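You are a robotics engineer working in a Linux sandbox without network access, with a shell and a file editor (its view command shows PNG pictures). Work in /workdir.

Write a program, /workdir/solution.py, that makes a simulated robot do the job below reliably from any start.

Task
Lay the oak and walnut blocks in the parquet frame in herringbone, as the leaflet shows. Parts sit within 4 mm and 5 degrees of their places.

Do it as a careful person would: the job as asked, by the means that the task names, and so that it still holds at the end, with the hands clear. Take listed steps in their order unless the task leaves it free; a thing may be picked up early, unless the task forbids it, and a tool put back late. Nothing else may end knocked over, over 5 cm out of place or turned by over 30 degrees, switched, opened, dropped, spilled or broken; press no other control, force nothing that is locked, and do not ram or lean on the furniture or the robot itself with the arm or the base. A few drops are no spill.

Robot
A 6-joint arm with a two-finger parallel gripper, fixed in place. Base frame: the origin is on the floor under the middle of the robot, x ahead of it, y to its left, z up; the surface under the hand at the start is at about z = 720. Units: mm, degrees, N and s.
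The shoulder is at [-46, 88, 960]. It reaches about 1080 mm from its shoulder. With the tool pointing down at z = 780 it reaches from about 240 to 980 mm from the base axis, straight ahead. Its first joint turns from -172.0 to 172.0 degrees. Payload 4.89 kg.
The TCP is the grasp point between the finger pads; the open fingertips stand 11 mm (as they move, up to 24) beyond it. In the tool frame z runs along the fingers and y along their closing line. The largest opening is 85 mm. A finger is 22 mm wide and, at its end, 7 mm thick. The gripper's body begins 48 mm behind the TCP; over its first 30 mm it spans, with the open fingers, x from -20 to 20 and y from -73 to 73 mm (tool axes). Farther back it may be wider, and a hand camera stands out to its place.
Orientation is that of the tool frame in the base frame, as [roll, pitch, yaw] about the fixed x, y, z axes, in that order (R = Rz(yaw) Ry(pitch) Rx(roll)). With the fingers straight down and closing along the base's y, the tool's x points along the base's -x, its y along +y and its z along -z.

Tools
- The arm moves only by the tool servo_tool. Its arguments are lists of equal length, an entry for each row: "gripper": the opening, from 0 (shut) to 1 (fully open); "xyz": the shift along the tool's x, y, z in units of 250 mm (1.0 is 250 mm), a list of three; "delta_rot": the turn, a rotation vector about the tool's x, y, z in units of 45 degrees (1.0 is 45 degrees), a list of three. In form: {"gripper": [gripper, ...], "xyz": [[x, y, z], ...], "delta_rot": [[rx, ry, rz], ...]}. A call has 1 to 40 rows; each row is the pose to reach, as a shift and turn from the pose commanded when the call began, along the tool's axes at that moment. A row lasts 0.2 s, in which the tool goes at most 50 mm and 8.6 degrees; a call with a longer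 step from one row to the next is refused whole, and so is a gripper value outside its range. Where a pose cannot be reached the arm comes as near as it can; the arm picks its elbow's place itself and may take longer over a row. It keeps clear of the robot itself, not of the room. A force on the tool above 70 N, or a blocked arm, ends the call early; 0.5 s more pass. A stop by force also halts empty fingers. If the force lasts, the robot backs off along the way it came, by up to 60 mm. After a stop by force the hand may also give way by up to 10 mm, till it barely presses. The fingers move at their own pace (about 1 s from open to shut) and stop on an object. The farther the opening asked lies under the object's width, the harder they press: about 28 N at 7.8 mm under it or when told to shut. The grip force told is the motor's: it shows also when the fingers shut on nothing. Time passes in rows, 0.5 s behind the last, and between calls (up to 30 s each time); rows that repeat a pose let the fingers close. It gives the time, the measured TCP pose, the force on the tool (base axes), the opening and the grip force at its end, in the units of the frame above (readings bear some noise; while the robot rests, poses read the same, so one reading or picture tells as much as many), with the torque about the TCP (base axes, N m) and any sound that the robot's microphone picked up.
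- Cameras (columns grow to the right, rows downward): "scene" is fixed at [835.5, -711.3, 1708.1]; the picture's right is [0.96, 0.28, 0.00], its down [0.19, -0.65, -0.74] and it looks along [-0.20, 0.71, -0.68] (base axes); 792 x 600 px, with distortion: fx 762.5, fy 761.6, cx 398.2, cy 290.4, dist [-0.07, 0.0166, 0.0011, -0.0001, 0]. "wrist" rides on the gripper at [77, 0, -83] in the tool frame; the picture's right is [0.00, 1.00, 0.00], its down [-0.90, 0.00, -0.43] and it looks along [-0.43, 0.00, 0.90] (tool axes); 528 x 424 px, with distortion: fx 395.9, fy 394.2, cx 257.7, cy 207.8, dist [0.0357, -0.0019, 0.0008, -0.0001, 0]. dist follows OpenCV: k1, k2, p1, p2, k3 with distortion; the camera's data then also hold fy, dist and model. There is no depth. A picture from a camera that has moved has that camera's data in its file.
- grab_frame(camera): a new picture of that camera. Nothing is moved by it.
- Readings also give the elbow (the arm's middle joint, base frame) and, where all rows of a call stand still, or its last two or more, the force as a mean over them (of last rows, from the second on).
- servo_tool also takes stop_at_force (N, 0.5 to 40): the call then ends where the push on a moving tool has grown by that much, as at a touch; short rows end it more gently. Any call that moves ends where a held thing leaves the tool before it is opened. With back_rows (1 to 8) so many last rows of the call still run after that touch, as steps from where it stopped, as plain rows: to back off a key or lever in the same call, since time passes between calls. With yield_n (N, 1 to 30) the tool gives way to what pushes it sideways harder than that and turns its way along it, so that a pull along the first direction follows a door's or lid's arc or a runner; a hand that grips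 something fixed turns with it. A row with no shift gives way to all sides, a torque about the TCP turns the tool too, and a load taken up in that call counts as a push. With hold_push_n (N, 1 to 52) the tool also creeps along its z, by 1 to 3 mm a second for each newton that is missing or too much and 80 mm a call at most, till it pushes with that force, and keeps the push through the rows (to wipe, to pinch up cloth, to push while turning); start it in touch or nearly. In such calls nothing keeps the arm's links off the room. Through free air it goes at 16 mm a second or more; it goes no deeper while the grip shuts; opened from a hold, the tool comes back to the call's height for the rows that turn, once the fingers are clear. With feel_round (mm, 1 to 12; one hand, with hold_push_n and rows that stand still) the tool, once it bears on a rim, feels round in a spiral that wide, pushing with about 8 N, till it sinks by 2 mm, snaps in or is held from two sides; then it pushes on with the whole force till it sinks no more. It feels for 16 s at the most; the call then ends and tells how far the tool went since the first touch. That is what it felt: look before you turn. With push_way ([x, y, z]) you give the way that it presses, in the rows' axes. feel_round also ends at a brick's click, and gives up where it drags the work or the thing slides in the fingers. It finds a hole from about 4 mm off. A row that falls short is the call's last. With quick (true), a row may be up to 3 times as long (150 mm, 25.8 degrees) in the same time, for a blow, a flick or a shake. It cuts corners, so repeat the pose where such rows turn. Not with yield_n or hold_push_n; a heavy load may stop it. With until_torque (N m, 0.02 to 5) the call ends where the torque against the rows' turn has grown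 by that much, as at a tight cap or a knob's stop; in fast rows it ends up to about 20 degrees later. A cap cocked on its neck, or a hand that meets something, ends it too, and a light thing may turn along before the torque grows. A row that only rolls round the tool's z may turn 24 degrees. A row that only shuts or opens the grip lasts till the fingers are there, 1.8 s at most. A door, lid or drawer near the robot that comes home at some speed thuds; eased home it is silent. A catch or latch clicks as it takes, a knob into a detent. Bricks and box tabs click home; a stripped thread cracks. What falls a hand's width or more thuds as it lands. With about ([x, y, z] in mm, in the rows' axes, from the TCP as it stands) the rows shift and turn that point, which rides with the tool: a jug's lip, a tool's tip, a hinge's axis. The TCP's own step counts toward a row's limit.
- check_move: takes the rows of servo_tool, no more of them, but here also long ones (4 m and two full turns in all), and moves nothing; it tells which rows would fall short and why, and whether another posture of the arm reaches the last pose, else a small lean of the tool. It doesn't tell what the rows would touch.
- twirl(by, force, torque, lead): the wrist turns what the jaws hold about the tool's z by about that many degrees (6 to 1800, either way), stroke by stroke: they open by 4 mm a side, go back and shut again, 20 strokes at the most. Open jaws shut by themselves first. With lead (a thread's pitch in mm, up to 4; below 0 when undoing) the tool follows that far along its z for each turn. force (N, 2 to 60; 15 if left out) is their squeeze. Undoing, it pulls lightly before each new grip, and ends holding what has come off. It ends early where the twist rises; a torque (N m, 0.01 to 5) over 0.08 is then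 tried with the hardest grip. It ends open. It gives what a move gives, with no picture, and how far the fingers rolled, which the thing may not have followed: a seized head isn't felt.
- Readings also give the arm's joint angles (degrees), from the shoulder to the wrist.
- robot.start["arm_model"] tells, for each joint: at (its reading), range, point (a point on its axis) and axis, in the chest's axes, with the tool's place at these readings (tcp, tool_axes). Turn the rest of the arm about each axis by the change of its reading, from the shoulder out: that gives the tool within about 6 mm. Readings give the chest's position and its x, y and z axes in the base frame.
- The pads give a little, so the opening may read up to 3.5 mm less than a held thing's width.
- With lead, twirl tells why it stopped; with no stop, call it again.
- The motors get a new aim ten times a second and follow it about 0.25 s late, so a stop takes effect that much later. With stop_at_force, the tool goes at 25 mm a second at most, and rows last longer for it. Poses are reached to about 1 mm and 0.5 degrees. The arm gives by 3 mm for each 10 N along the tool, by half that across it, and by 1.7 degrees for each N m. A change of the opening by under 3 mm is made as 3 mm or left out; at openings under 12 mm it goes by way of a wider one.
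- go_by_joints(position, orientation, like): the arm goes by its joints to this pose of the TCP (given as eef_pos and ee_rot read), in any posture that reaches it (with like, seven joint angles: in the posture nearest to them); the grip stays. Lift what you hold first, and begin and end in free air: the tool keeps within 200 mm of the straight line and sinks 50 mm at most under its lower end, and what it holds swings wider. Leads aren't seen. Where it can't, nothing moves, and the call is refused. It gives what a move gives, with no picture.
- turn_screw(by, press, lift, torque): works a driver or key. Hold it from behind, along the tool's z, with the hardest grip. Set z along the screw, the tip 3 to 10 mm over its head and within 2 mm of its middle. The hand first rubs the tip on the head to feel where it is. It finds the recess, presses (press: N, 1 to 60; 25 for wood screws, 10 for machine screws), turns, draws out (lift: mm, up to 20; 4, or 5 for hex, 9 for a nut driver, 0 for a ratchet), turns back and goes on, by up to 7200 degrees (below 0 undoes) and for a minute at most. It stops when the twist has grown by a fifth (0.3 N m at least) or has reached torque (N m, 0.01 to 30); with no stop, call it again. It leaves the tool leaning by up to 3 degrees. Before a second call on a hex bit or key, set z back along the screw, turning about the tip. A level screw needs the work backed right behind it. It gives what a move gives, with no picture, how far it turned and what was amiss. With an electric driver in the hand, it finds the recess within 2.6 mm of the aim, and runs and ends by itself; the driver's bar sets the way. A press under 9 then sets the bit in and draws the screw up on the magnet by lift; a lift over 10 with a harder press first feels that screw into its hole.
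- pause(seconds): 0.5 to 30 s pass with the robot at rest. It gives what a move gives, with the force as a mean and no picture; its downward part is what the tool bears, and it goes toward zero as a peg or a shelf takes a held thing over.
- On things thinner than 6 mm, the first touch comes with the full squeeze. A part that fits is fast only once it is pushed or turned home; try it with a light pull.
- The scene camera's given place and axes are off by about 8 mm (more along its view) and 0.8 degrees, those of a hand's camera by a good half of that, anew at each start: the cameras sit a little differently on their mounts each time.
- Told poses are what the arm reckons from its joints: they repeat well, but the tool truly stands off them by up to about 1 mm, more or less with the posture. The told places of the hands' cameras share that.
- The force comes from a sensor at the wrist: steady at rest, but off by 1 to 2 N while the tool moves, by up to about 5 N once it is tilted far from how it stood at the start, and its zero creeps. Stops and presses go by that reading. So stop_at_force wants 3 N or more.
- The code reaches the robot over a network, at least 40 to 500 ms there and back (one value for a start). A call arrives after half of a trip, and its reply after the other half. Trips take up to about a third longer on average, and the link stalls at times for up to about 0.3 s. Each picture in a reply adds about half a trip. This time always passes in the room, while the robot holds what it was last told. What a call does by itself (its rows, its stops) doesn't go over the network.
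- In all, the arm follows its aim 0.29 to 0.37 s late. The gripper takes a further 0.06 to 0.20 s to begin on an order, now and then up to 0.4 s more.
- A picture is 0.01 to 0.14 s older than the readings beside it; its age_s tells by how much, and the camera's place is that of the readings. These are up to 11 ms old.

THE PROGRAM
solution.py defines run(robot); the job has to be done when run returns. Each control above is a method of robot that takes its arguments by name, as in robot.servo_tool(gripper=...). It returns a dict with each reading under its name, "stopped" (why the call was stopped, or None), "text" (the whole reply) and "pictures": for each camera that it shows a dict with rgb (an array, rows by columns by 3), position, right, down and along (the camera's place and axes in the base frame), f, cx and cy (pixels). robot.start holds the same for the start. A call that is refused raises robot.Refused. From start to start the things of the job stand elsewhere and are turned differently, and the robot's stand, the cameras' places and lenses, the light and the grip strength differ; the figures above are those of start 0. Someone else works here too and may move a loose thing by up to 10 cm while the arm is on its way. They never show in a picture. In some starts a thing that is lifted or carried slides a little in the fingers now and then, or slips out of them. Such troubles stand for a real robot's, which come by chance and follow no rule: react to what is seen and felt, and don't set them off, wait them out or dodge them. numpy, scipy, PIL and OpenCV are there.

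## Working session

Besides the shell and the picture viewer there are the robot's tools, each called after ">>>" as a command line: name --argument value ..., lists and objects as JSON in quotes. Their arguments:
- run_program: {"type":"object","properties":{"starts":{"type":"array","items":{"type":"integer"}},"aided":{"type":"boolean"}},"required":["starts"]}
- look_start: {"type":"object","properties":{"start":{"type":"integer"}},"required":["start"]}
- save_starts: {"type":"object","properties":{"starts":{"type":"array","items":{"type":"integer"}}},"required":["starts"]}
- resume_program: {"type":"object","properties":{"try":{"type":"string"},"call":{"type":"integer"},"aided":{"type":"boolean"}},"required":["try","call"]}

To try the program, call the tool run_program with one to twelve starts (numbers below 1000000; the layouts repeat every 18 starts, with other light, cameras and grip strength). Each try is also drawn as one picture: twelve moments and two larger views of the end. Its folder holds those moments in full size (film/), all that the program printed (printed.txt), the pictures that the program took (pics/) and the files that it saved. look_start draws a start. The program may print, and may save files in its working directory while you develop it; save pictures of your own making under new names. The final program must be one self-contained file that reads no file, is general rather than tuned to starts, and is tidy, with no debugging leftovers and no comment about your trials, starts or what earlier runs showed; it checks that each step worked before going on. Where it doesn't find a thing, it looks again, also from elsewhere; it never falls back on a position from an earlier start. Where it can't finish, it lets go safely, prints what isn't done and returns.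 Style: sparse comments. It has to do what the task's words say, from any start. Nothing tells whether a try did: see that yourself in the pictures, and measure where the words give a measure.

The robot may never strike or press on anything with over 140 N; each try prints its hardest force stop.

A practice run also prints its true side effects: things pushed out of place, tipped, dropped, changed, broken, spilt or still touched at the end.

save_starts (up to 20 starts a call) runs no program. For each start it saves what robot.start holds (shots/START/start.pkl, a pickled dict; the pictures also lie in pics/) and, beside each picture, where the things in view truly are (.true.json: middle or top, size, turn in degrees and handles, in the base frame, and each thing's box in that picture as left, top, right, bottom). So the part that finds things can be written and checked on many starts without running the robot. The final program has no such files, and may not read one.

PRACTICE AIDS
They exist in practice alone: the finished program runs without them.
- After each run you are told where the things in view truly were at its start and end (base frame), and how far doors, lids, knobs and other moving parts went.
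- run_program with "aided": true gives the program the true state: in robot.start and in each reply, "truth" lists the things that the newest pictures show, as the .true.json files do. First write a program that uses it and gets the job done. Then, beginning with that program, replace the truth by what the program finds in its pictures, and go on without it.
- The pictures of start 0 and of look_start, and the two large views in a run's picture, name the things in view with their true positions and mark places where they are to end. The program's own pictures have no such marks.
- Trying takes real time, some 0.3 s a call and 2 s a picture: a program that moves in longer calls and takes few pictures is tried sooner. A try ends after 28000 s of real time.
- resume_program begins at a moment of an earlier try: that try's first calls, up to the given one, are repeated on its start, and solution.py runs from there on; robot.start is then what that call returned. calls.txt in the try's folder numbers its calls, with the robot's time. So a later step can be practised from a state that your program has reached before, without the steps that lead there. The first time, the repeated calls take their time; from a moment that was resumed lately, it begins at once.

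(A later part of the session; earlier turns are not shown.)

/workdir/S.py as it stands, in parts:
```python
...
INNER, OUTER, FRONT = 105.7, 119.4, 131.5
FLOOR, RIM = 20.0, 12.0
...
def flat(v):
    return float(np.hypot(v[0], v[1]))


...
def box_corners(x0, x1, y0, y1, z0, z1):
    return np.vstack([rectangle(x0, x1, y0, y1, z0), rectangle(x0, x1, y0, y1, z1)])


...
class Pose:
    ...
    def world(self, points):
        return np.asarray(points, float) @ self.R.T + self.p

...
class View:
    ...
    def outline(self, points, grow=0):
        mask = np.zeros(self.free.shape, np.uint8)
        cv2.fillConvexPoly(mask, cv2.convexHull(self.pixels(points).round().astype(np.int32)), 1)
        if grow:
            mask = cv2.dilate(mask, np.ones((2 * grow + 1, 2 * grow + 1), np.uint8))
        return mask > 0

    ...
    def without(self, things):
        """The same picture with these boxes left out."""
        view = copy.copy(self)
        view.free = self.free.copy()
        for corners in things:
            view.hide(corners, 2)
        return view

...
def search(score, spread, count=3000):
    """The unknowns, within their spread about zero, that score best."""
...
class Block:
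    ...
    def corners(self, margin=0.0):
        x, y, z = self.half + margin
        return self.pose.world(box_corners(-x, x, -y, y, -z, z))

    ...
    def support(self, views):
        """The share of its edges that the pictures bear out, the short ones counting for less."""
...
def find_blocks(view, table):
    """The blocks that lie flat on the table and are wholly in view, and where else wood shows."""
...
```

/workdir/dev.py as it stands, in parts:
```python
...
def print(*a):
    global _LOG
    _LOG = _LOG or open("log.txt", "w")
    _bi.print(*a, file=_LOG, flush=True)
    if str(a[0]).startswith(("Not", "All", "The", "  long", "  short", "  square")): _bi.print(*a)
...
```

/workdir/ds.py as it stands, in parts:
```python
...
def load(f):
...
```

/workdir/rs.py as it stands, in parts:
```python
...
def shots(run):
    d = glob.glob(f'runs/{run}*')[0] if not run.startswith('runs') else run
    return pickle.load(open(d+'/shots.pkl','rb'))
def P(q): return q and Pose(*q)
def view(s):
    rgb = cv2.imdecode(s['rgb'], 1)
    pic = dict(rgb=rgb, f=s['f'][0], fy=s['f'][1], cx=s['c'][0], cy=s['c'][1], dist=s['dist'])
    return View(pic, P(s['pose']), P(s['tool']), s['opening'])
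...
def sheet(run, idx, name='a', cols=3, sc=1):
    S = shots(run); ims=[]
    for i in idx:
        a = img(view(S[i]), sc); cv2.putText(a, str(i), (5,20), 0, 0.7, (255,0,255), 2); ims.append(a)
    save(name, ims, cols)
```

View /workdir/v/a.png

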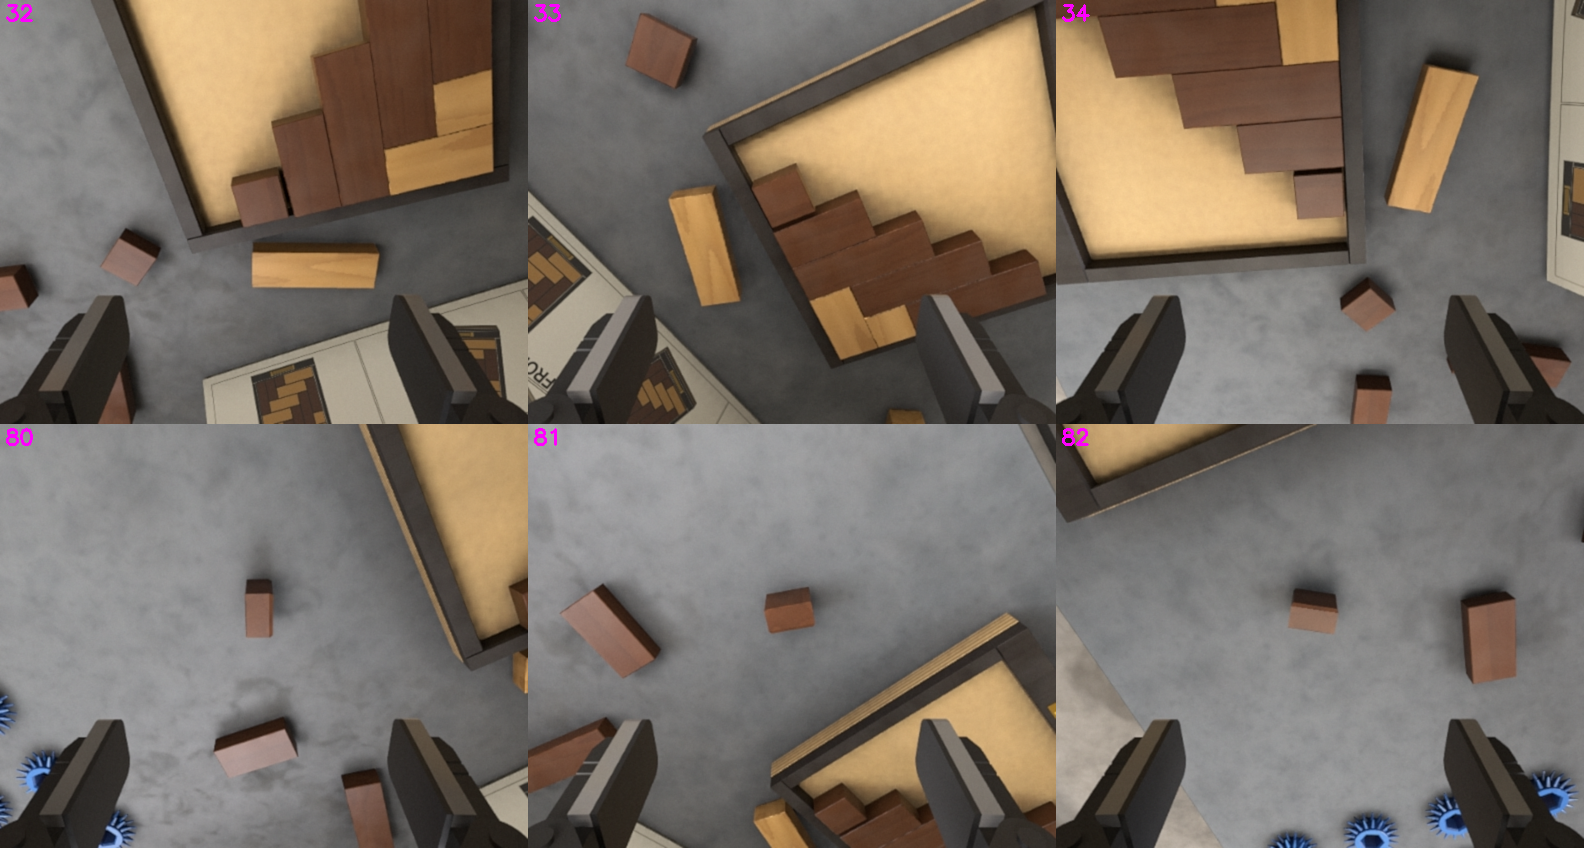

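```bash
cd /workdir && cat > t6.py <<'E'
from rs import *
S_=shots('011_start15')
for i in range(76,103):
    s=S_[i]; v=view(s); fr=P(s['frame'])
    v=v.without([fr.world(box_corners(-OUTER, OUTER, -FRONT, OUTER, -FLOOR, RIM))])
    f,p=find_blocks(v,720)
    print(i,[(b,b.pose.p.round().tolist(),round(b.share,2),round(b.support([v]),2)) for b in f if flat(b.pose.p-[733,324,0])<40])
E
python3 t6.py; cat ds.py t2.py
```

```text
76 []
77 []
78 [(square walnut block, [733.0, 314.0, 730.0], 0.68, 0.84)]
79 []
80 []
81 []
82 [(square walnut block, [731.0, 323.0, 730.0], 0.72, 0.86)]
83 []
84 []
85 []
86 [(square walnut block, [734.0, 324.0, 730.0], 0.62, 0.84)]
87 []
88 []
89 []
90 [(square walnut block, [731.0, 323.0, 730.0], 0.64, 0.86)]
91 []
92 []
93 []
94 [(square walnut block, [732.0, 323.0, 730.0], 0.65, 0.86)]
95 []
96 []
97 []
98 [(square walnut block, [732.0, 323.0, 730.0], 0.64, 0.84)]
99 []
100 []
101 []
102 [(square walnut block, [735.0, 324.0, 730.0], 0.67, 0.83)]
from S import *
import pickle,glob,time
def load(f):
    d=pickle.load(open(f,'rb'));o=d['out'];st=d['start']
    m0=tool_pose(st).inverse()*camera_pose(st['pictures']['wrist'])
    def mk(g,m): t=tool_pose(g['r']);return View(g['pictures']['wrist'],t*m,t,g['r']['grip_width'])
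    t=time.time()
    F,m,sh=calibrate([mk(g,m0) for g in o[:3]],Pose(*d['F']),m0)
    e=m0.inverse()*m
    T={}
    for g in o+[st]:
        for x in g['truth']: T[tuple(x['centre'])]=x
    print(f[5:-8],F.p.round(1),round(F.yaw,2),'share %.2f'%sh,m.p.round(1),Rotation.from_matrix(e.R).as_rotvec(degrees=True).round(2),'%.1fs'%(time.time()-t))
    return F,[mk(g,m) for g in o],list(T.values())
FILES=sorted(glob.glob('runs/00[56]*/out.pkl'))
def hull(F): return F.world(box_corners(-OUTER,OUTER,-FRONT,OUTER,-FLOOR,RIM))
from ds import *
rows=[]
for f in FILES:
    F,V,T=load(f)
    print('  per view',[((lambda r:(F.local(r[0].p)[:2].round(1).tolist(),round(r[0].yaw-F.yaw,2),round(r[1],2)))(fit_frame([v],F))) for v in (V[0],V[1],V[2],V[5])])
    got={};E=[];bad=[];row=[]
    for k,v in enumerate(V):
        im=v.rgb.copy()*(.6+.4*v.free[...,None]);im[...,2]=np.maximum(im[...,2],v.wood()*255)
        for b in find_blocks(v.without([hull(F)]),720):
            j=int(np.argmin([flat(b.pose.p-t['centre']) for t in T]));t=T[j];d=flat(b.pose.p-t['centre']);a=wrap(b.pose.yaw-t['yaw'],90 if b.cells==1 else 180)
            ok=d<5 and t['name']==repr(b) and abs(a)<4
            if ok: got[j]=got.get(j,0)+1;E.append((d,abs(a),b.share))
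            else: bad.append((k,repr(b),t['name'],round(d),round(a),round(b.share,2)))
            cv2.polylines(im,[v.pixels(b.corners()[4:]).round().astype(np.int32)],True,(0,255,0) if ok else (255,0,0))
        if k in (3,4,5,6,7): row.append(cv2.resize(im,None,fx=.6,fy=.6,interpolation=cv2.INTER_AREA))
    rows.append(np.hstack(row));E=np.array(E)
    print('  found',len(got),'missing',[(t['name'],F.local(t['centre'])[:2].round().tolist()) for j,t in enumerate(T) if j not in got and 'block' in t['name']],'err',E.mean(0).round(2),E.max(0).round(2),E[:,2].min().round(2),'bad',bad)
cv2.imwrite('v/a.png',np.vstack(rows)[:,:,::-1].astype('u1'))
```

```bash
cd /workdir && nproc && cat > t7.py <<'E'
from rs import *
import json,sys,re
from multiprocessing import Pool
def job(d):
    cv2.setNumThreads(1)
    n=int(re.search(r'start(\d+)',d).group(1))%18
    T=json.load(open(f'shots/{n}/pics/000_scene.true.json'))['things']
    out=[]
    for i,s in enumerate(shots(d)):
        if i<5 or s['held'] or not s['leaflet'] and i>9: continue
        v=view(s); fr=P(s['frame'])
        v=v.without([fr.world(box_corners(-OUTER, OUTER, -FRONT, OUTER, -FLOOR, RIM))])
        f,p=find_blocks(v,fr.p[2]-20)
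        for b in f:
            t=min(T,key=lambda t:flat(b.pose.p-t['centre']))
            ok=flat(b.pose.p-t['centre'])<5 and t['name']==repr(b)
            wood=v.wood()
            inner=v.outline(b.corners(-2.5)); outer=v.outline(b.corners(5))&~v.outline(b.corners(2.5))
            fre=v.free>0.5
            out.append((d,i,repr(b),b.pose.p.round(),ok,b.share,b.support([v]),(wood[inner&fre]<0.3).mean(),(wood[outer&fre]>0.6).mean(),v.pose.p[2]))
    return out
if __name__=='__main__':
    D=sorted(glob.glob('runs/011*')+glob.glob('runs/009*')+glob.glob('runs/010*'))
    D=[d for d in D if glob.glob(d+'/shots.pkl')]
    R=sum(Pool(4).map(job,D),[])
    pickle.dump(R,open('t7.pkl','wb'))
E
time OMP_NUM_THREADS=1 python3 t7.py; python3 - <<'E'
import pickle,numpy as np
R=pickle.load(open('/workdir/t7.pkl','rb'))
ok=np.array([r[5:9] for r in R if r[4]]); print(len(ok)); 
for q in (0,1,3,10,50,90,97,99,100): print(q,np.percentile(ok,q,axis=0).round(2))
for r in R:
    if not r[4] and (r[5]<0.85 or r[8]>0.1 or r[7]>0.05): print(r[0][5:],*r[1:4],np.round(r[5:],2))
E
```

```text
2multiprocessing.pool.RemoteTraceback: 
"""
Traceback (most recent call last):
  File "/workdir/t7.py", line 9, in job
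    for i,s in enumerate(shots(d)):
                         ~~~~~^^^
  File "/workdir/rs.py", line 5, in shots
    return pickle.load(open(d+'/shots.pkl','rb'))
           ~~~~~~~~~~~^^^^^^^^^^^^^^^^^^^^^^^^^^^
EOFError: Ran out of input
"""

The above exception was the direct cause of the following exception:

Traceback (most recent call last):
  File "/workdir/t7.py", line 25, in <module>
    R=sum(Pool(4).map(job,D),[])
          ~~~~~~~~~~~^^^^^^^
EOFError: Ran out of input

real	0m32.163s
user	0m56.926s
sys	0m5.834s
Traceback (most recent call last):
  File "<stdin>", line 2, in <module>
FileNotFoundError: [Errno 2] No such file or directory: '/workdir/t7.pkl'
```

```bash
cd /workdir && sed -i "s/+glob.glob('runs\/009\*')//; s/Pool(4)/Pool(2)/" t7.py && time OMP_NUM_THREADS=1 python3 t7.py; cat > t7b.py <<'E'
import pickle,numpy as np
R=pickle.load(open('/workdir/t7.pkl','rb'))
ok=np.array([r[5:9] for r in R if r[4]]); print(len(ok)); 
for q in (0,1,3,10,50,90,97,99,100): print(q,np.percentile(ok,q,axis=0).round(2))
for r in R:
    if not r[4] and (r[5]<0.85 or r[8]>0.1 or r[7]>0.05): print(r[0][5:],*r[1:4],np.round(r[5:],2))
E
python3 t7b.py
```

```text
564
0 [0.6  0.95 0.   0.  ]
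1 [0.73 0.97 0.   0.  ]
3 [0.77 0.98 0.   0.  ]
10 [0.83 0.98 0.   0.  ]
50 [0.98 0.98 0.   0.  ]
90 [1.   0.99 0.   0.01]
97 [1.   0.99 0.   0.05]
99 [1.   0.99 0.   0.11]
100 [1.   0.99 0.   0.19]
010_start10 11 square oak block [763. 712. 730.] [7.6000e-01 9.0000e-01 0.0000e+00 3.9000e-01 1.0049e+03]
010_start10 16 short oak block [298. 622. 730.] [8.2000e-01 9.8000e-01 0.0000e+00 0.0000e+00 8.9515e+02]
010_start10 18 short oak block [276. 693. 730.] [8.2000e-01 9.8000e-01 0.0000e+00 0.0000e+00 8.9503e+02]
010_start10 24 square oak block [581. 650. 730.] [7.80000e-01 9.80000e-01 0.00000e+00 1.60000e-01 1.00488e+03]
010_start10 26 square oak block [757. 708. 730.] [6.60000e-01 9.90000e-01 0.00000e+00 3.40000e-01 1.00552e+03]
010_start10 34 square oak block [525. 639. 730.] [7.7000e-01 9.8000e-01 0.0000e+00 0.0000e+00 8.9518e+02]
010_start10 51 long walnut block [713. 303. 730.] [6.8000e-01 9.8000e-01 0.0000e+00 0.0000e+00 8.9482e+02]
010_start10 92 long oak block [456. 562. 730.] [8.4000e-01 9.8000e-01 0.0000e+00 0.0000e+00 8.9501e+02]
010_start10 161 square walnut block [457. 606. 730.] [6.60000e-01 9.80000e-01 2.00000e-02 5.00000e-02 1.00484e+03]
010_start10 165 square walnut block [457. 606. 730.] [7.30000e-01 9.80000e-01 2.00000e-02 6.00000e-02 1.00519e+03]
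010_start10 169 square walnut block [457. 606. 730.] [7.10000e-01 9.80000e-01 2.00000e-02 4.00000e-02 1.00528e+03]
010_start10 172 square walnut block [449. 613. 730.] [6.00000e-01 8.60000e-01 2.00000e-02 2.00000e-02 1.00545e+03]
010_start10 175 square walnut block [449. 614. 730.] [6.20000e-01 8.70000e-01 1.00000e-02 2.00000e-02 1.00453e+03]
010_start10 179 square walnut block [458. 605. 730.] [6.40000e-01 9.80000e-01 2.00000e-02 7.00000e-02 1.00487e+03]
010_start10 183 square walnut block [457. 606. 730.] [6.60000e-01 9.80000e-01 2.00000e-02 4.00000e-02 1.00496e+03]
010_start10 187 square walnut block [457. 606. 730.] [6.9000e-01 9.8000e-01 2.0000e-02 4.0000e-02 1.0056e+03]
010_start10 190 square walnut block [448. 614. 730.] [7.00000e-01 7.70000e-01 3.00000e-02 5.00000e-02 1.00546e+03]
010_start10 193 square walnut block [449. 613. 730.] [6.70000e-01 8.80000e-01 2.00000e-02 1.00000e-02 1.00499e+03]
010_start10 198 square walnut block [451. 607. 730.] [7.7000e-01 9.8000e-01 0.0000e+00 0.0000e+00 8.9495e+02]
010_start11 8 short oak block [686. 628. 731.] [6.6000e-01 9.4000e-01 7.0000e-02 1.7000e-01 1.1057e+03]
010_start11 9 square oak block [684. 611. 731.] [7.2000e-01 8.4000e-01 0.0000e+00 2.5000e-01 1.1053e+03]
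010_start11 11 short oak block [551. 510. 731.] [9.50000e-01 9.80000e-01 0.00000e+00 1.00000e-01 1.00507e+03]
010_start11 14 short walnut block [762. 549. 731.] [6.20000e-01 9.90000e-01 1.90000e-01 1.00000e-01 1.01069e+03]
010_start11 19 short oak block [681. 633. 731.] [6.20000e-01 9.10000e-01 9.00000e-02 2.10000e-01 1.00485e+03]
010_start11 19 square oak block [504. 518. 731.] [8.00000e-01 9.80000e-01 0.00000e+00 1.00000e-02 1.00485e+03]
010_start11 20 square oak block [504. 517. 731.] [7.0000e-01 9.8000e-01 0.0000e+00 0.0000e+00 8.9539e+02]
010_start11 31 long walnut block [710. 186. 731.] [8.10000e-01 9.90000e-01 0.00000e+00 0.00000e+00 1.00534e+03]
010_start9 7 square oak block [642. 586. 730.] [6.50000e-01 9.80000e-01 0.00000e+00 1.60000e-01 1.11371e+03]
010_start9 9 square oak block [651. 554. 730.] [7.50000e-01 9.80000e-01 1.00000e-02 1.20000e-01 1.11455e+03]
010_start9 12 short oak block [320. 579. 730.] [8.3000e-01 9.8000e-01 0.0000e+00 0.0000e+00 9.0303e+02]
010_start9 18 square oak block [646. 592. 730.] [6.90000e-01 9.20000e-01 1.00000e-02 2.60000e-01 1.01873e+03]
010_start9 20 square oak block [640. 579. 730.] [6.30000e-01 9.80000e-01 1.00000e-02 2.80000e-01 1.01341e+03]
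010_start9 21 square oak block [446. 457. 730.] [9.70000e-01 9.90000e-01 0.00000e+00 1.10000e-01 1.01301e+03]
010_start9 24 square oak block [647. 593. 730.] [8.00000e-01 9.30000e-01 1.00000e-02 2.80000e-01 1.01755e+03]
010_start9 26 square oak block [446. 457. 730.] [9.70000e-01 9.80000e-01 0.00000e+00 1.30000e-01 1.01317e+03]
010_start9 27 square oak block [446. 457. 730.] [9.50000e-01 9.80000e-01 0.00000e+00 1.20000e-01 1.01307e+03]
010_start9 31 square oak block [647. 592. 730.] [6.80000e-01 8.90000e-01 1.00000e-02 2.60000e-01 1.01831e+03]
010_start9 38 square oak block [647. 593. 730.] [6.60000e-01 9.00000e-01 1.00000e-02 2.80000e-01 1.01735e+03]
010_start9 41 square oak block [446. 457. 730.] [7.80000e-01 9.80000e-01 0.00000e+00 9.00000e-02 1.01339e+03]
010_start9 45 square oak block [647. 592. 730.] [7.2000e-01 9.0000e-01 1.0000e-02 2.8000e-01 1.0183e+03]
010_start9 48 short oak block [726. 501. 730.] [6.50000e-01 9.90000e-01 6.00000e-02 1.10000e-01 1.01425e+03]
010_start9 54 square oak block [647. 592. 730.] [7.80000e-01 9.20000e-01 1.00000e-02 2.60000e-01 1.01929e+03]
010_start9 61 square oak block [648. 592. 730.] [7.60000e-01 9.10000e-01 2.00000e-02 2.70000e-01 1.01787e+03]
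010_start9 71 square oak block [647. 592. 730.] [7.60000e-01 9.00000e-01 1.00000e-02 2.60000e-01 1.01895e+03]
010_start9 74 square oak block [745. 494. 730.] [6.60000e-01 8.40000e-01 8.00000e-02 4.70000e-01 1.01361e+03]
010_start9 78 square oak block [646. 591. 730.] [7.40000e-01 9.00000e-01 1.00000e-02 2.80000e-01 1.01831e+03]
010_start9 80 square oak block [642. 580. 730.] [6.20000e-01 9.70000e-01 0.00000e+00 2.50000e-01 1.01401e+03]
010_start9 81 long oak block [462. 516. 730.] [8.4000e-01 9.8000e-01 0.0000e+00 0.0000e+00 9.0415e+02]
010_start9 83 square oak block [646. 592. 730.] [7.60000e-01 8.90000e-01 1.00000e-02 2.80000e-01 1.01809e+03]
010_start9 90 square oak block [647. 592. 730.] [7.30000e-01 9.00000e-01 1.00000e-02 2.80000e-01 1.01766e+03]
010_start9 99 square oak block [646. 592. 730.] [7.80000e-01 9.10000e-01 1.00000e-02 2.80000e-01 1.01927e+03]
010_start9 105 square oak block [648. 584. 730.] [6.50000e-01 9.10000e-01 0.00000e+00 3.30000e-01 1.01385e+03]
010_start9 110 square oak block [647. 592. 730.] [6.40000e-01 8.90000e-01 0.00000e+00 3.20000e-01 1.01899e+03]
010_start9 117 square oak block [647. 591. 730.] [7.0000e-01 8.9000e-01 0.0000e+00 3.3000e-01 1.0182e+03]
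010_start9 126 square oak block [647. 592. 730.] [7.40000e-01 9.00000e-01 1.00000e-02 2.90000e-01 1.01854e+03]
010_start9 129 long walnut block [638. 166. 730.] [6.1000e-01 9.8000e-01 0.0000e+00 0.0000e+00 9.0308e+02]
010_start9 131 square oak block [647. 591. 730.] [7.30000e-01 8.90000e-01 0.00000e+00 3.30000e-01 1.01905e+03]
011_start1 53 long oak block [481. 829. 729.] [8.30000e-01 9.90000e-01 0.00000e+00 0.00000e+00 1.01945e+03]
011_start1 53 square oak block [681. 774. 729.] [6.10000e-01 9.80000e-01 0.00000e+00 2.70000e-01 1.01945e+03]
011_start11 8 short oak block [685. 628. 731.] [6.60000e-01 9.40000e-01 7.00000e-02 1.70000e-01 1.10551e+03]
011_start11 9 square oak block [683. 611. 731.] [7.20000e-01 8.70000e-01 0.00000e+00 2.40000e-01 1.10534e+03]
011_start11 12 short walnut block [763. 549. 731.] [6.5000e-01 9.9000e-01 1.9000e-01 1.1000e-01 1.0112e+03]
011_start11 37 short walnut block [763. 549. 731.] [6.20000e-01 9.90000e-01 2.00000e-01 1.30000e-01 1.01057e+03]
011_start11 46 short walnut block [763. 548. 731.] [6.30000e-01 9.90000e-01 2.00000e-01 1.00000e-01 1.01057e+03]
011_start11 52 short walnut block [763. 549. 731.] [6.30000e-01 9.90000e-01 1.90000e-01 1.20000e-01 1.00981e+03]
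011_start12 9 square oak block [642. 809. 730.] [7.60000e-01 9.70000e-01 0.00000e+00 2.20000e-01 1.11125e+03]
011_start12 34 square oak block [437. 828. 730.] [7.7000e-01 9.8000e-01 0.0000e+00 0.0000e+00 9.0079e+02]
011_start15 14 square oak block [628. 837. 730.] [6.40000e-01 9.20000e-01 0.00000e+00 3.00000e-01 1.02025e+03]
011_start15 78 square walnut block [733. 314. 730.] [6.80000e-01 8.40000e-01 1.40000e-01 0.00000e+00 1.01989e+03]
011_start15 82 square walnut block [731. 323. 730.] [7.20000e-01 8.60000e-01 1.30000e-01 0.00000e+00 1.02029e+03]
011_start15 86 square walnut block [734. 324. 730.] [6.20000e-01 8.40000e-01 1.40000e-01 0.00000e+00 1.01974e+03]
011_start15 90 square walnut block [731. 323. 730.] [6.4000e-01 8.6000e-01 1.3000e-01 0.0000e+00 1.0207e+03]
011_start15 94 square walnut block [732. 323. 730.] [7.1000e-01 8.6000e-01 1.3000e-01 0.0000e+00 1.0194e+03]
011_start15 98 square walnut block [732. 323. 730.] [6.00000e-01 8.40000e-01 1.40000e-01 0.00000e+00 1.01924e+03]
011_start15 102 square walnut block [735. 324. 730.] [6.70000e-01 8.30000e-01 1.30000e-01 0.00000e+00 1.01909e+03]
011_start2 37 square oak block [569. 758. 730.] [7.8000e-01 9.8000e-01 0.0000e+00 0.0000e+00 9.0643e+02]
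011_start2 61 square walnut block [842. 471. 730.] [8.1000e-01 9.8000e-01 0.0000e+00 0.0000e+00 9.0589e+02]
011_start8 36 short oak block [289. 605. 730.] [8.5000e-01 9.8000e-01 0.0000e+00 0.0000e+00 9.0953e+02]
011_start8 38 short oak block [392. 548. 730.] [8.5000e-01 9.8000e-01 0.0000e+00 0.0000e+00 9.0875e+02]
real	0m31.027s
user	0m56.115s
sys	0m2.974s
```

```bash
cd /workdir && grep -h "  again" runs/01[01]*/log.txt | awk '{print $(NF-1)}' | sort -n | uniq -c | tr '\n' ';'; python3 -c "
from rs import *
sheet('010_start10',[161,165,172,179,190,198])
"
```

```text
      1 0.21;      1 0.26;      1 0.43;      2 0.57;      1 0.58;      3 0.67;      1 0.68;      1 0.71;      1 0.73;      6 0.81;      2 0.9;      3 0.91;      1 0.94;      1 0.95;      2 0.97;    199 0.98;      8 0.99;
```

View /workdir/v/a.png

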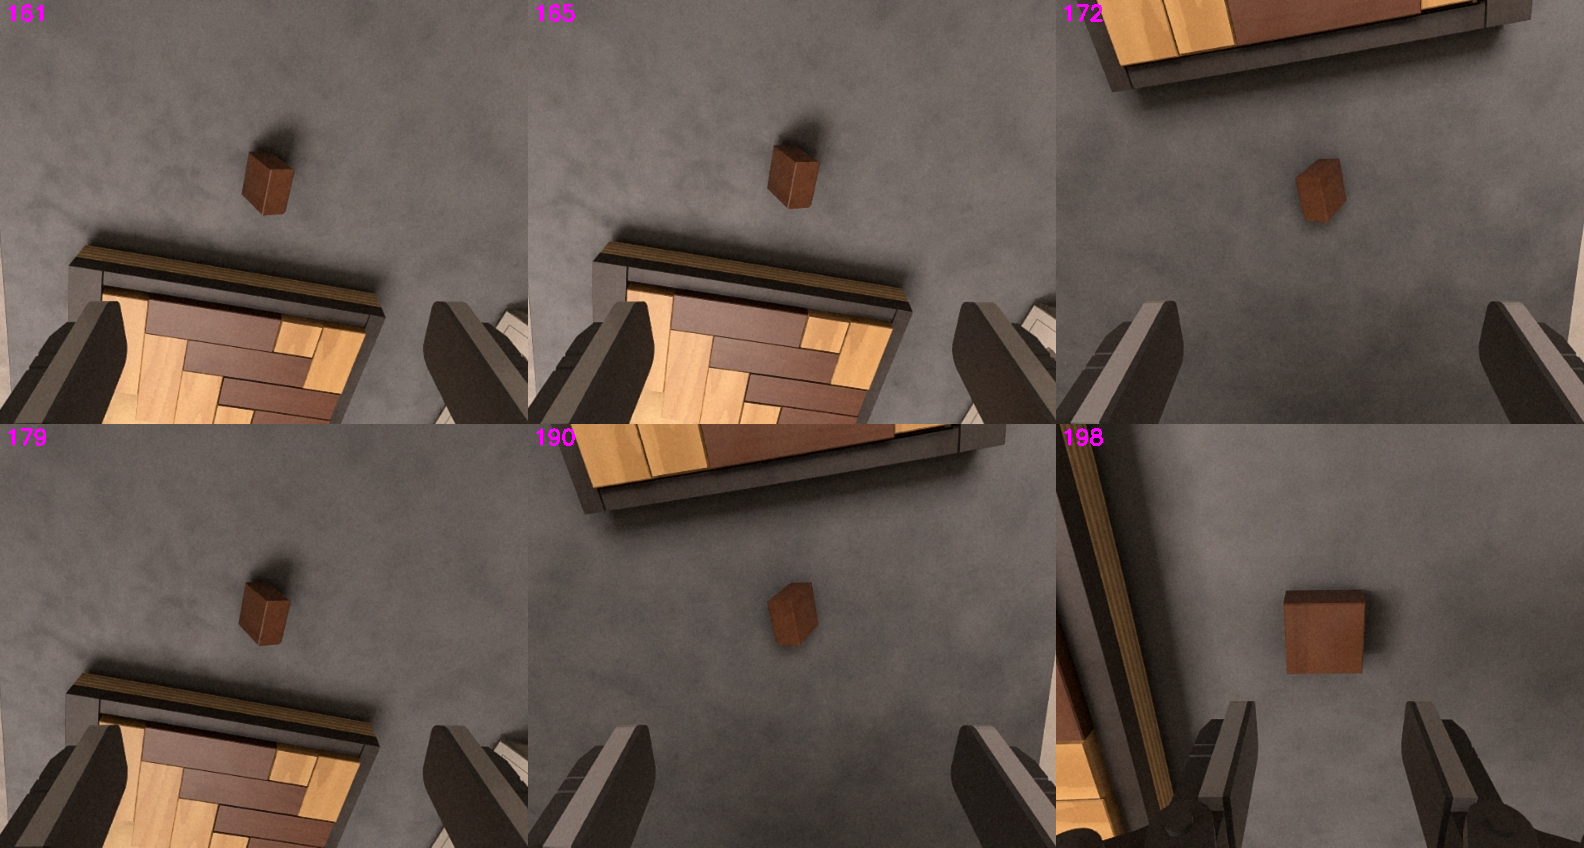

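```bash
cd /workdir && python3 - <<'E'
import re,glob,numpy as np
R=[]
for f in sorted(glob.glob('runs/01[01]*/log.txt')):
    slot=None
    for l in open(f):
        if l.startswith('('): slot=l[:l.index(')')+1]
        if l.startswith('  laid'):
            v=[float(x) for x in re.findall(r'-?\d+\.?\d*',l)]
            R.append((f[5:-8],slot,*v))
A=np.array([r[2:] for r in R]); print(len(A))
for q in (0,2,10,50,90,98,100): print(q,np.percentile(np.c_[np.hypot(A[:,0],A[:,1]),A[:,2:]],q,axis=0).round(2))
for r in R:
    if r[4]<0.75 or np.hypot(r[2],r[3])>2: print(r)
E
grep -h "   top" runs/01[01]*/log.txt | awk '{print $2}' | sort -n | uniq -c | tr '\n' ';'; echo; grep -h "wrong wood" runs/01*/log.txt;  grep -h "  frame" runs/011*/log.txt | awk '{print $NF}' | sort -n | uniq -c | tr '\n' ';'; echo;  grep -h "  hover" runs/011*/log.txt | awk '{print $NF}' | sort -n | uniq -c | tr '\n' ';'
```

```text
124
0 [0.   0.63 0.79]
2 [0.1  0.76 0.79]
10 [0.17 0.79 0.83]
50 [0.86 0.98 0.98]
90 [2.53 0.99 0.99]
98 [3.95 0.99 0.99]
100 [5.82 0.99 0.99]
('010_start10', "('oak', 0, 0, 2)", 2.0, -4.8, 0.63, 0.99)
('010_start10', "('oak', 0, 1, 1)", 1.1, -2.9, 0.88, 0.99)
('010_start10', "('walnut', 2, 0, 3)", -1.2, -2.1, 0.98, 0.98)
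('010_start10', "('walnut', 4, 0, 1)", -1.9, -5.5, 0.8, 0.99)
('010_start10', "('oak', 0, 5, 3)", 2.4, 0.2, 0.76, 0.98)
('010_start11', "('oak', 0, 0, 2)", 0.6, -2.3, 0.99, 0.99)
('010_start11', "('oak', 0, 1, 1)", 3.2, -2.2, 0.8, 0.99)
('010_start9', "('walnut', 4, 0, 1)", -2.5, -0.6, 0.99, 0.99)
('010_start9', "('walnut', 3, 5, 1)", 0.6, -2.5, 0.85, 0.98)
('011_start12', "('oak', 0, 1, 1)", 1.9, -3.1, 0.63, 0.98)
('011_start12', "('oak', 0, 5, 3)", 3.0, -0.4, 0.76, 0.98)
('011_start15', "('oak', 0, 1, 1)", 4.0, -0.2, 0.81, 0.99)
('011_start15', "('walnut', 2, 0, 3)", -0.4, -2.9, 0.85, 0.98)
('011_start2', "('oak', 0, 1, 1)", 1.7, -2.1, 0.85, 0.99)
('011_start2', "('walnut', 1, 1, 3)", -0.1, -2.4, 0.79, 0.92)
('011_start2', "('walnut', 3, 0, 2)", -1.7, -1.6, 0.98, 0.98)
('011_start2', "('walnut', 4, 0, 1)", -1.5, -3.4, 0.81, 0.99)
('011_start2', "('oak', 4, 1, 2)", -0.1, -2.4, 0.97, 0.99)
('011_start8', "('walnut', 4, 0, 1)", -0.4, -2.6, 0.84, 0.99)
      2 -0.4;      6 -0.3;     14 -0.2;     18 -0.1;     35 0.0;     23 0.1;     13 0.2;     10 0.3;      3 0.4;
      1 0.77;      1 0.79;      2 0.8;      5 0.81;      5 0.82;      8 0.83;      7 0.84;      9 0.85;     18 0.86;     10 0.87;     13 0.88;      3 0.89;      3 0.9;      1 0.91;      1 0.92;      1 0.93;      2 0.94;      1 0.96;      1 0.97;
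      1 0.64;      2 0.74;      3 0.75;      1 0.76;      2 0.77;      1 0.78;      5 0.79;      3 0.81;      4 0.82;      1 0.83;      3 0.84;      5 0.85;      1 0.86;      4 0.87;      4 0.88;      3 0.89;      2 0.9;      4 0.91;      3 0.92;      5 0.93;      4 0.94;      2 0.96;      7 0.97;      1 0.98;      3 0.99;     28 1.0;
```

```bash
cd /workdir && grep -v pic runs/011_start2/log.txt | grep -E "^\(|snug|   at|laid|hover|held|  frame" | awk '/^\(/{if($0!~last||last==""){printf "\n%s", $0}; next}{gsub(/ +/," "); printf " |%s", $0}' | grep snug | cut -c1-330; echo; grep -v pic runs/011_start12/log.txt | grep -E "^\(|snug|   at|laid|hover|held|  frame" | awk '/^\(/{if($0!~last||last==""){printf "\n%s", $0}; next}{gsub(/ +/," "); printf " |%s", $0}' | grep snug | cut -c1-330
```

```text
('oak', 0, 0, 2) 64.6 | held [0.2 0. 0. ] [ 0. -0.3 -0. ] 0.88 0.88 | hover [0.3 0. ] -0.07 1.0 | snug True 0.15 0.3 [ 0.6 -0.1 -0.3] | snug True 0.15 -0.5 [ 0.1 -1.1 -1. ] | at [ 0.2 -0.3 7.9] | frame [-0. 0.6] 0.2 0.9 | laid [ 1.1 -0.5] 0.96 0.99
('oak', 0, 1, 1) 118.0 | held [ 0.4 -0.1 0.3] [-0. -0.2 0.1] 0.97 0.97 | hover [ 0.3 -0.8] 0.01 0.89 | snug True 0.15 -0.0 [ 1.4 -0.4 -0.2] | snug True 0.15 0.2 [ 0.2 -1.5 -0.8] | at [-0.2 0.9 8.1] | frame [-0.7 0.5] -0.02 0.9 | laid [ 1.7 -2.1] 0.85 0.99
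('walnut', 1, 1, 3) 170.5 | held [ 0.3 -0.1 -0.3] [ 0. -0.2 0.2] 0.98 0.98 | hover [0.1 0. ] 0.02 0.82 | snug True 0.15 -0.3 [ 1.2 -0.4 -0.8] | snug True 0.15 0.5 [ 0.6 -1.1 -1.5] | at [0.2 0.5 7.6] | frame [0.1 0. ] -0.01 0.89 | laid [-0.1 -2.4] 0.79 0.92
('walnut', 2, 0, 3) 224.2 | held [ 0.7 -0. -0.2] [ 0. -0.1 0.4] 0.97 0.98 | hover [ 0. -0.7] 0.14 0.89 | snug True 0.15 0.1 [ 1.6 -0.1 -1. ] | snug True 0.15 0.4 [-0.2 -0.9 -1.2] | at [-0.1 1.1 7.7] | frame [-0.3 1.1] -0.1 0.88 | laid [-0.5 -1.7] 0.98 0.98
('walnut', 0, 2, 3) 278.7 | held [ 0.2 -0.1 -0.1] [-0. 0.1 -0. ] 0.98 0.98 | hover [-0.4 0. ] -0.04 0.91 | snug True 0.15 -0.5 [ 1.6 -1. -0.4] | snug True 0.15 -0.3 [ 1.2 -1.2 -0.8] | at [0.7 0.2 7.5] | frame [ 0.3 -0.4] 0.1 0.86 | laid [ 0.5 -0.4] 0.8 0.79
('walnut', 3, 0, 2) 331.6 | held [0.3 0.1 0. ] [-0. -0.1 0.2] 0.93 0.96 | hover [-0.1 -0. ] -0.21 1.0 | snug True 0.15 0.5 [ 1.8 -0.3 -0.9] | snug True 0.15 -0.0 [ 0.8 -1.1 -1.2] | at [-0.4 0. 7.8] | frame [0.3 0.3] 0.21 0.87 | laid [-1.7 -1.6] 0.98 0.98
('walnut', 4, 0, 1) 385.4 | held [ 0. -0. -0.] [-0. -0.2 0.1] 0.97 0.97 | hover [-0.6 -0.4] -0.02 0.91 | snug True 0.15 -0.1 [ 2.1 -0.1 -0.6] | snug True 0.15 -0.2 [ 0.4 -1. -1.1] | at [ 0.1 -0.2 8.4] | frame [0.4 0.5] 0.1 0.87 | laid [-1.5 -3.4] 0.81 0.99
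('oak', 5, 0, 1) 500.5 | held [ 0.5 -0. 0.2] [ 0. -0.1 -0.3] 0.97 0.97 | hover [ 0.2 -0.8] -0.03 0.94 | snug True 0.15 0.6 [ 2.3 -0.2 -0.7] | snug True 0.15 -0.3 [ 0.9 -1.2 -0.4] | at [-0.2 -0.3 8. ] | frame [-0.2 0.7] -0.03 0.86 | laid [ 1.5 -0.3] 0.85 0.99
('oak', 4, 1, 2) 555.9 | held [0. 0. 0.1] [-0. -0.2 0.1] 0.98 0.98 | hover [-0.4 -0.5] -0.09 1.0 | snug True 0.15 -0.1 [ 2.4 0.3 -0.5] | snug True 0.15 0.1 [ 0.6 -1.3 -0.6] | at [0.1 0.4 8. ] | frame [0.4 0.5] 0.13 0.87 | laid [-0.1 -2.4] 0.97 0.99
('oak', 3, 2, 3) 611.7 | held [0.2 0.1 0. ] [-0. -0.1 0.1] 0.88 0.89 | hover [-0.7 -0.2] -0.15 1.0 | snug True 0.15 -0.1 [ 2.1 0.2 -1.1] | snug True 0.15 0.7 [ 1.3 -1. -0.7] | at [0.4 0.1 8.4] | frame [ 0.9 -0.1] 0.11 0.88 | laid [-0.6 -0.3] 0.98 0.98
('oak', 2, 3, 3) 667.1 | held [0.7 0.1 0.2] [ 0. -0.2 0.1] 0.88 0.98 | hover [ 0.2 -0. ] -0.13 1.0 | snug True 0.15 0.6 [ 1.7 0.4 -1.1] | snug True 0.15 0.3 [ 0.8 -1.1 -1.2] | at [-0.6 0.1 7.9] | frame [-0.2 0. ] 0.11 0.87 | laid [-0.2 -0.6] 0.98 0.98
('oak', 1, 4, 3) 759.4 | held [0.2 0.1 0.5] [ 0. -0.6 0.1] 0.95 0.96 | hover [ 0.7 -0.4] -0.21 1.0 | snug True 0.15 1.5 [ 1.3 -0.1 -1.4] | snug True 0.15 0.4 [ 0.8 -0.4 -1.3] | at [-1.2 0.4 8.9] | frame [-0.5 0.2] 0.26 0.88 | laid [-0.1 -0. ] 0.98 0.98
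('oak', 0, 5, 3) 819.1 | held [0.4 0.1 0.3] [-0. -0.1 -0. ] 0.71 0.76 | hover [ 0.5 -0.1] -0.1 0.82 | snug True 0.15 0.8 [ 0.4 -0.5 -1.1] | snug True 0.15 0.5 [ 1.6 -0.4 -1.1] | at [-0.6 0.8 9.3] | frame [-0.5 0.1] 0.1 0.87 | laid [ 0.1 -0.3] 0.98 0.98
('walnut', 3, 5, 1) 895.4 | held [ 0.2 -0. 0. ] [-0. -0.2 0. ] 0.97 0.97 | hover [ 0.1 -0.1] -0.1 0.96 | snug True 0.15 1.3 [ 0.7 -1.1 -1.2] | snug True 0.15 1.1 [ 1.8 -0.6 -1.2] | at [-0.2 1.1 8.4] | frame [-0.4 0.1] 0.07 0.82 | laid [-1.8 -0.7] 0.98 0.98
('walnut', 4, 4, 2) 953.1 | held [ 0. -0. 0.1] [-0. -0.5 0.1] 0.98 0.98 | hover [ 0.3 -0.2] -0.08 0.91 | snug True 0.15 1.1 [ 0.4 -1.6 -1.4] | snug True 0.15 0.6 [ 1.8 -1.1 -1.3] | at [-0.4 1. 7.6] | frame [-0.2 0.2] -0.03 0.84 | laid [ 0.1 -1.2] 0.98 0.98
('walnut', 5, 3, 3) 1009.4 | held [ 0. -0.1 -0.1] [-0. -0.1 0.1] 0.98 0.98 | hover [0.4 0. ] 0.03 0.99 | snug True 0.15 0.8 [ 1.7 0.1 -1.6] | snug True 0.15 0.4 [ 0.7 -1.1 -1.2] | at [-0.5 0.7 7.6] | frame [-0.4 0.3] -0.04 0.96 | laid [0.5 0.7] 0.79 0.79 |All 16 blocks are laid.

('oak', 0, 0, 2) 53.9 | held [-0.6 0.5 -0.7] [-0. 0.1 0. ] 0.98 0.98 | hover [-0.7 0.1] -0.02 0.93 | snug True 0.15 0.7 [ 1.3 -0.4 -0.6] | snug True 0.15 -0.7 [-0.3 -0.4 -0.3] | at [-0.6 -0.2 7. ] | frame [ 0.3 -0.3] 0.16 0.89 | laid [ 0.3 -0.8] 0.99 0.99
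('oak', 0, 1, 1) 99.0 | held [0.2 0.2 0.2] [-0. -0.3 0.1] 0.97 0.97 | hover [-0.3 -0.6] -0.06 0.97 | snug True 0.15 0.0 [ 0.3 -0.8 0.1] | snug True 0.15 1.1 [ 0.6 -0.2 -0.7] | at [0.1 1.1 7.9] | frame [0. 1.] -0.0 0.86 | laid [ 1.9 -3.1] 0.63 0.98
('walnut', 1, 1, 3) 165.7 | held SLID [ 0. 0.5 -2.5] [-0. 0.1 -0.2] 0.82 0.98 | hover [-0.1 -0.2] -0.05 0.85 | snug True 0.15 1.2 [ 1.1 0.4 -0.3] | snug True 0.15 0.6 [-0. 0.1 -1.1] | at [-1. 0.3 4.7] | frame [-0.4 0.5] 0.13 0.9 | laid [ 0.2 -0.1] 0.99 0.99
('walnut', 2, 0, 3) 212.6 | held [0.2 0.5 0.1] [-0. -0.5 0.1] 0.98 0.98 | hover [-0. -0.8] 0.21 1.0 | snug True 0.15 0.7 [ 1.6 0.1 -0.7] | snug True 0.15 1.0 [ 0.4 -1.1 -0.5] | at [-0.3 0.7 7.8] | frame [-0.2 0.7] -0.19 0.88 | laid [ 0. -0.7] 0.98 0.98
('walnut', 0, 2, 3) 257.5 | held [-0.1 0.3 -0.1] [-0. -0.1 -0.1] 0.98 0.98 | hover [-0.2 0. ] -0.01 1.0 | snug True 0.15 -0.3 [ 0.6 -0.3 -0.6] | snug True 0.15 0.1 [-0.1 -1.3 -0.1] | at [0.4 0.5 7.5] | frame [0.3 0.1] -0.09 0.88 | laid [ 0.1 -0.3] 0.8 0.79
('walnut', 3, 0, 2) 303.5 | held [-0.1 0.4 -0. ] [ 0. -0.2 0. ] 0.88 0.89 | hover [-0.7 0.1] -0.07 0.84 | snug True 0.15 0.4 [1.1 0.6 0.2] | snug True 0.15 0.5 [-0.3 -1. -0.4] | at [-0.2 0.1 8. ] | frame [0.7 0.1] 0.18 0.92 | laid [-0.3 -0.2] 0.98 0.98
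('walnut', 4, 0, 1) 349.8 | held [0.2 0.2 0.1] [-0. -0.1 0.3] 0.75 0.77 | hover [-0.2 -0.2] -0.07 0.75 | snug True 0.15 0.9 [ 1.7 0.3 -0.9] | snug True 0.15 0.0 [-0.1 -0.9 -0.1] | at [-0.7 0.1 7.5] | frame [-0.1 -0. ] -0.0 0.88 | laid [-1. 0.] 0.99 0.99
('oak', 5, 0, 1) 410.2 | held [0.1 0.1 0.2] [ 0. -0.2 -0. ] 0.97 0.97 | hover [0.6 0.2] 0.1 0.86 | snug True 0.15 1.4 [ 0.8 0.1 -0.4] | snug True 0.15 -0.5 [ 0.2 -0.1 0.3] | at [-1.7 -0.2 7.5] | frame [-0.2 0.1] -0.07 0.87 | laid [-0.4 -0.9] 0.84 0.84
('oak', 4, 1, 2) 457.9 | held [-0.1 0.5 0.1] [-0. -0.1 -0.1] 0.98 0.98 | hover [-0.9 0.5] 0.01 0.97 | snug True 0.15 0.5 [ 1.6 -0.2 -0.2] | snug True 0.15 0.3 [ 0.8 -0.5 -0.7] | at [-0.3 0.3 8.5] | frame [ 0.9 -0.8] -0.02 0.84 | laid [ 0.2 -1.9] 0.99 0.99
('oak', 3, 2, 3) 507.8 | held [0.3 0.5 0.2] [-0. -0.2 0. ] 0.93 0.98 | hover [-0.7 1. ] 0.06 0.88 | snug True 0.15 0.6 [ 1.1 0.4 -0.4] | snug True 0.15 -0.1 [ 0.9 -0.5 0.4] | at [-0.4 -0. 7.9] | frame [ 0.8 -0.7] -0.04 0.86 | laid [-0.1 -0.2] 0.98 0.98
('oak', 2, 3, 3) 553.7 | held [0.4 0.5 0.2] [-0. -0.2 0. ] 0.96 0.98 | hover [0.4 0.2] -0.13 1.0 | snug True 0.15 1.4 [ 1.3 0.1 -0.6] | snug True 0.15 0.1 [-0.2 -1.3 -0.6] | at [-1.3 0.4 8. ] | frame [-0.7 -0.5] 0.19 0.86 | laid [-0.3 -0.2] 0.98 0.98
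('oak', 1, 4, 3) 602.1 | held [0.1 0.4 0.4] [-0. -0.3 -0.3] 0.87 0.98 | hover [0.6 0.3] -0.21 1.0 | snug True 0.15 0.6 [ 1.1 -0.6 -0.1] | snug True 0.15 1.2 [-0.2 -1.6 -0.3] | at [-0.6 0.7 8.3] | frame [-0.6 -0.3] 0.13 0.86 | laid [ 0.1 -0.4] 0.98 0.98
('oak', 0, 5, 3) 650.2 | held [0.3 0.5 0.4] [-0. -0. -0.1] 0.76 0.8 | hover [0.1 0.2] -0.05 0.94 | snug True 0.15 0.9 [-0.1 -1.1 -0.4] | snug True 0.8 -2.5 [ 0.3 -0.4 0.2] | at [2.6 1.1 7.9] | frame [ 0.1 -0.3] 0.08 0.83 | laid [ 3. -0.4] 0.76 0.98
('walnut', 3, 5, 1) 696.9 | held [0.2 0.3 0.2] [ 0. -0.2 -0.1] 0.97 0.97 | hover [-0.2 0. ] -0.11 0.99 | snug True 0.15 1.1 [-0.5 -1.5 -0.2] | snug True 0.15 -0.3 [ 0.6 -0.7 0.3] | at [0.1 0.8 8. ] | frame [0. 0.1] 0.13 0.83 | laid [ 0.3 -0.2] 0.98 0.98
('walnut', 4, 4, 2) 757.9 | held [ 0. 0.5 -0.1] [-0. -0.1 0.3] 0.98 0.98 | hover [-0.1 -0.3] -0.07 0.92 | snug True 0.15 1.4 [-0.3 -1. -1.1] | snug True 0.15 0.7 [-0.4 -1.3 -0.5] | at [-0.1 1.4 6.4] | frame [0.2 0.5] 0.07 0.84 | laid [0.1 0.2] 0.98 0.98
('walnut', 5, 3, 3) 905.7 | held [-0. 0.4 -0.1] [-0. -0.2 0.1] 0.97 0.96 | hover [-0.2 -0.2] -0.1 1.0 | snug True 0.15 1.1 [ 1.2 0.5 -0.2] | snug True 0.15 1.1 [ 0.9 -0.1 0.2] | at [-0.7 1.1 8.6] | frame [ 0.4 -0.2] 0.04 0.94 | laid [ 0.7 -0.8] 0.79 0.91 |All 16 blocks are laid.
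```

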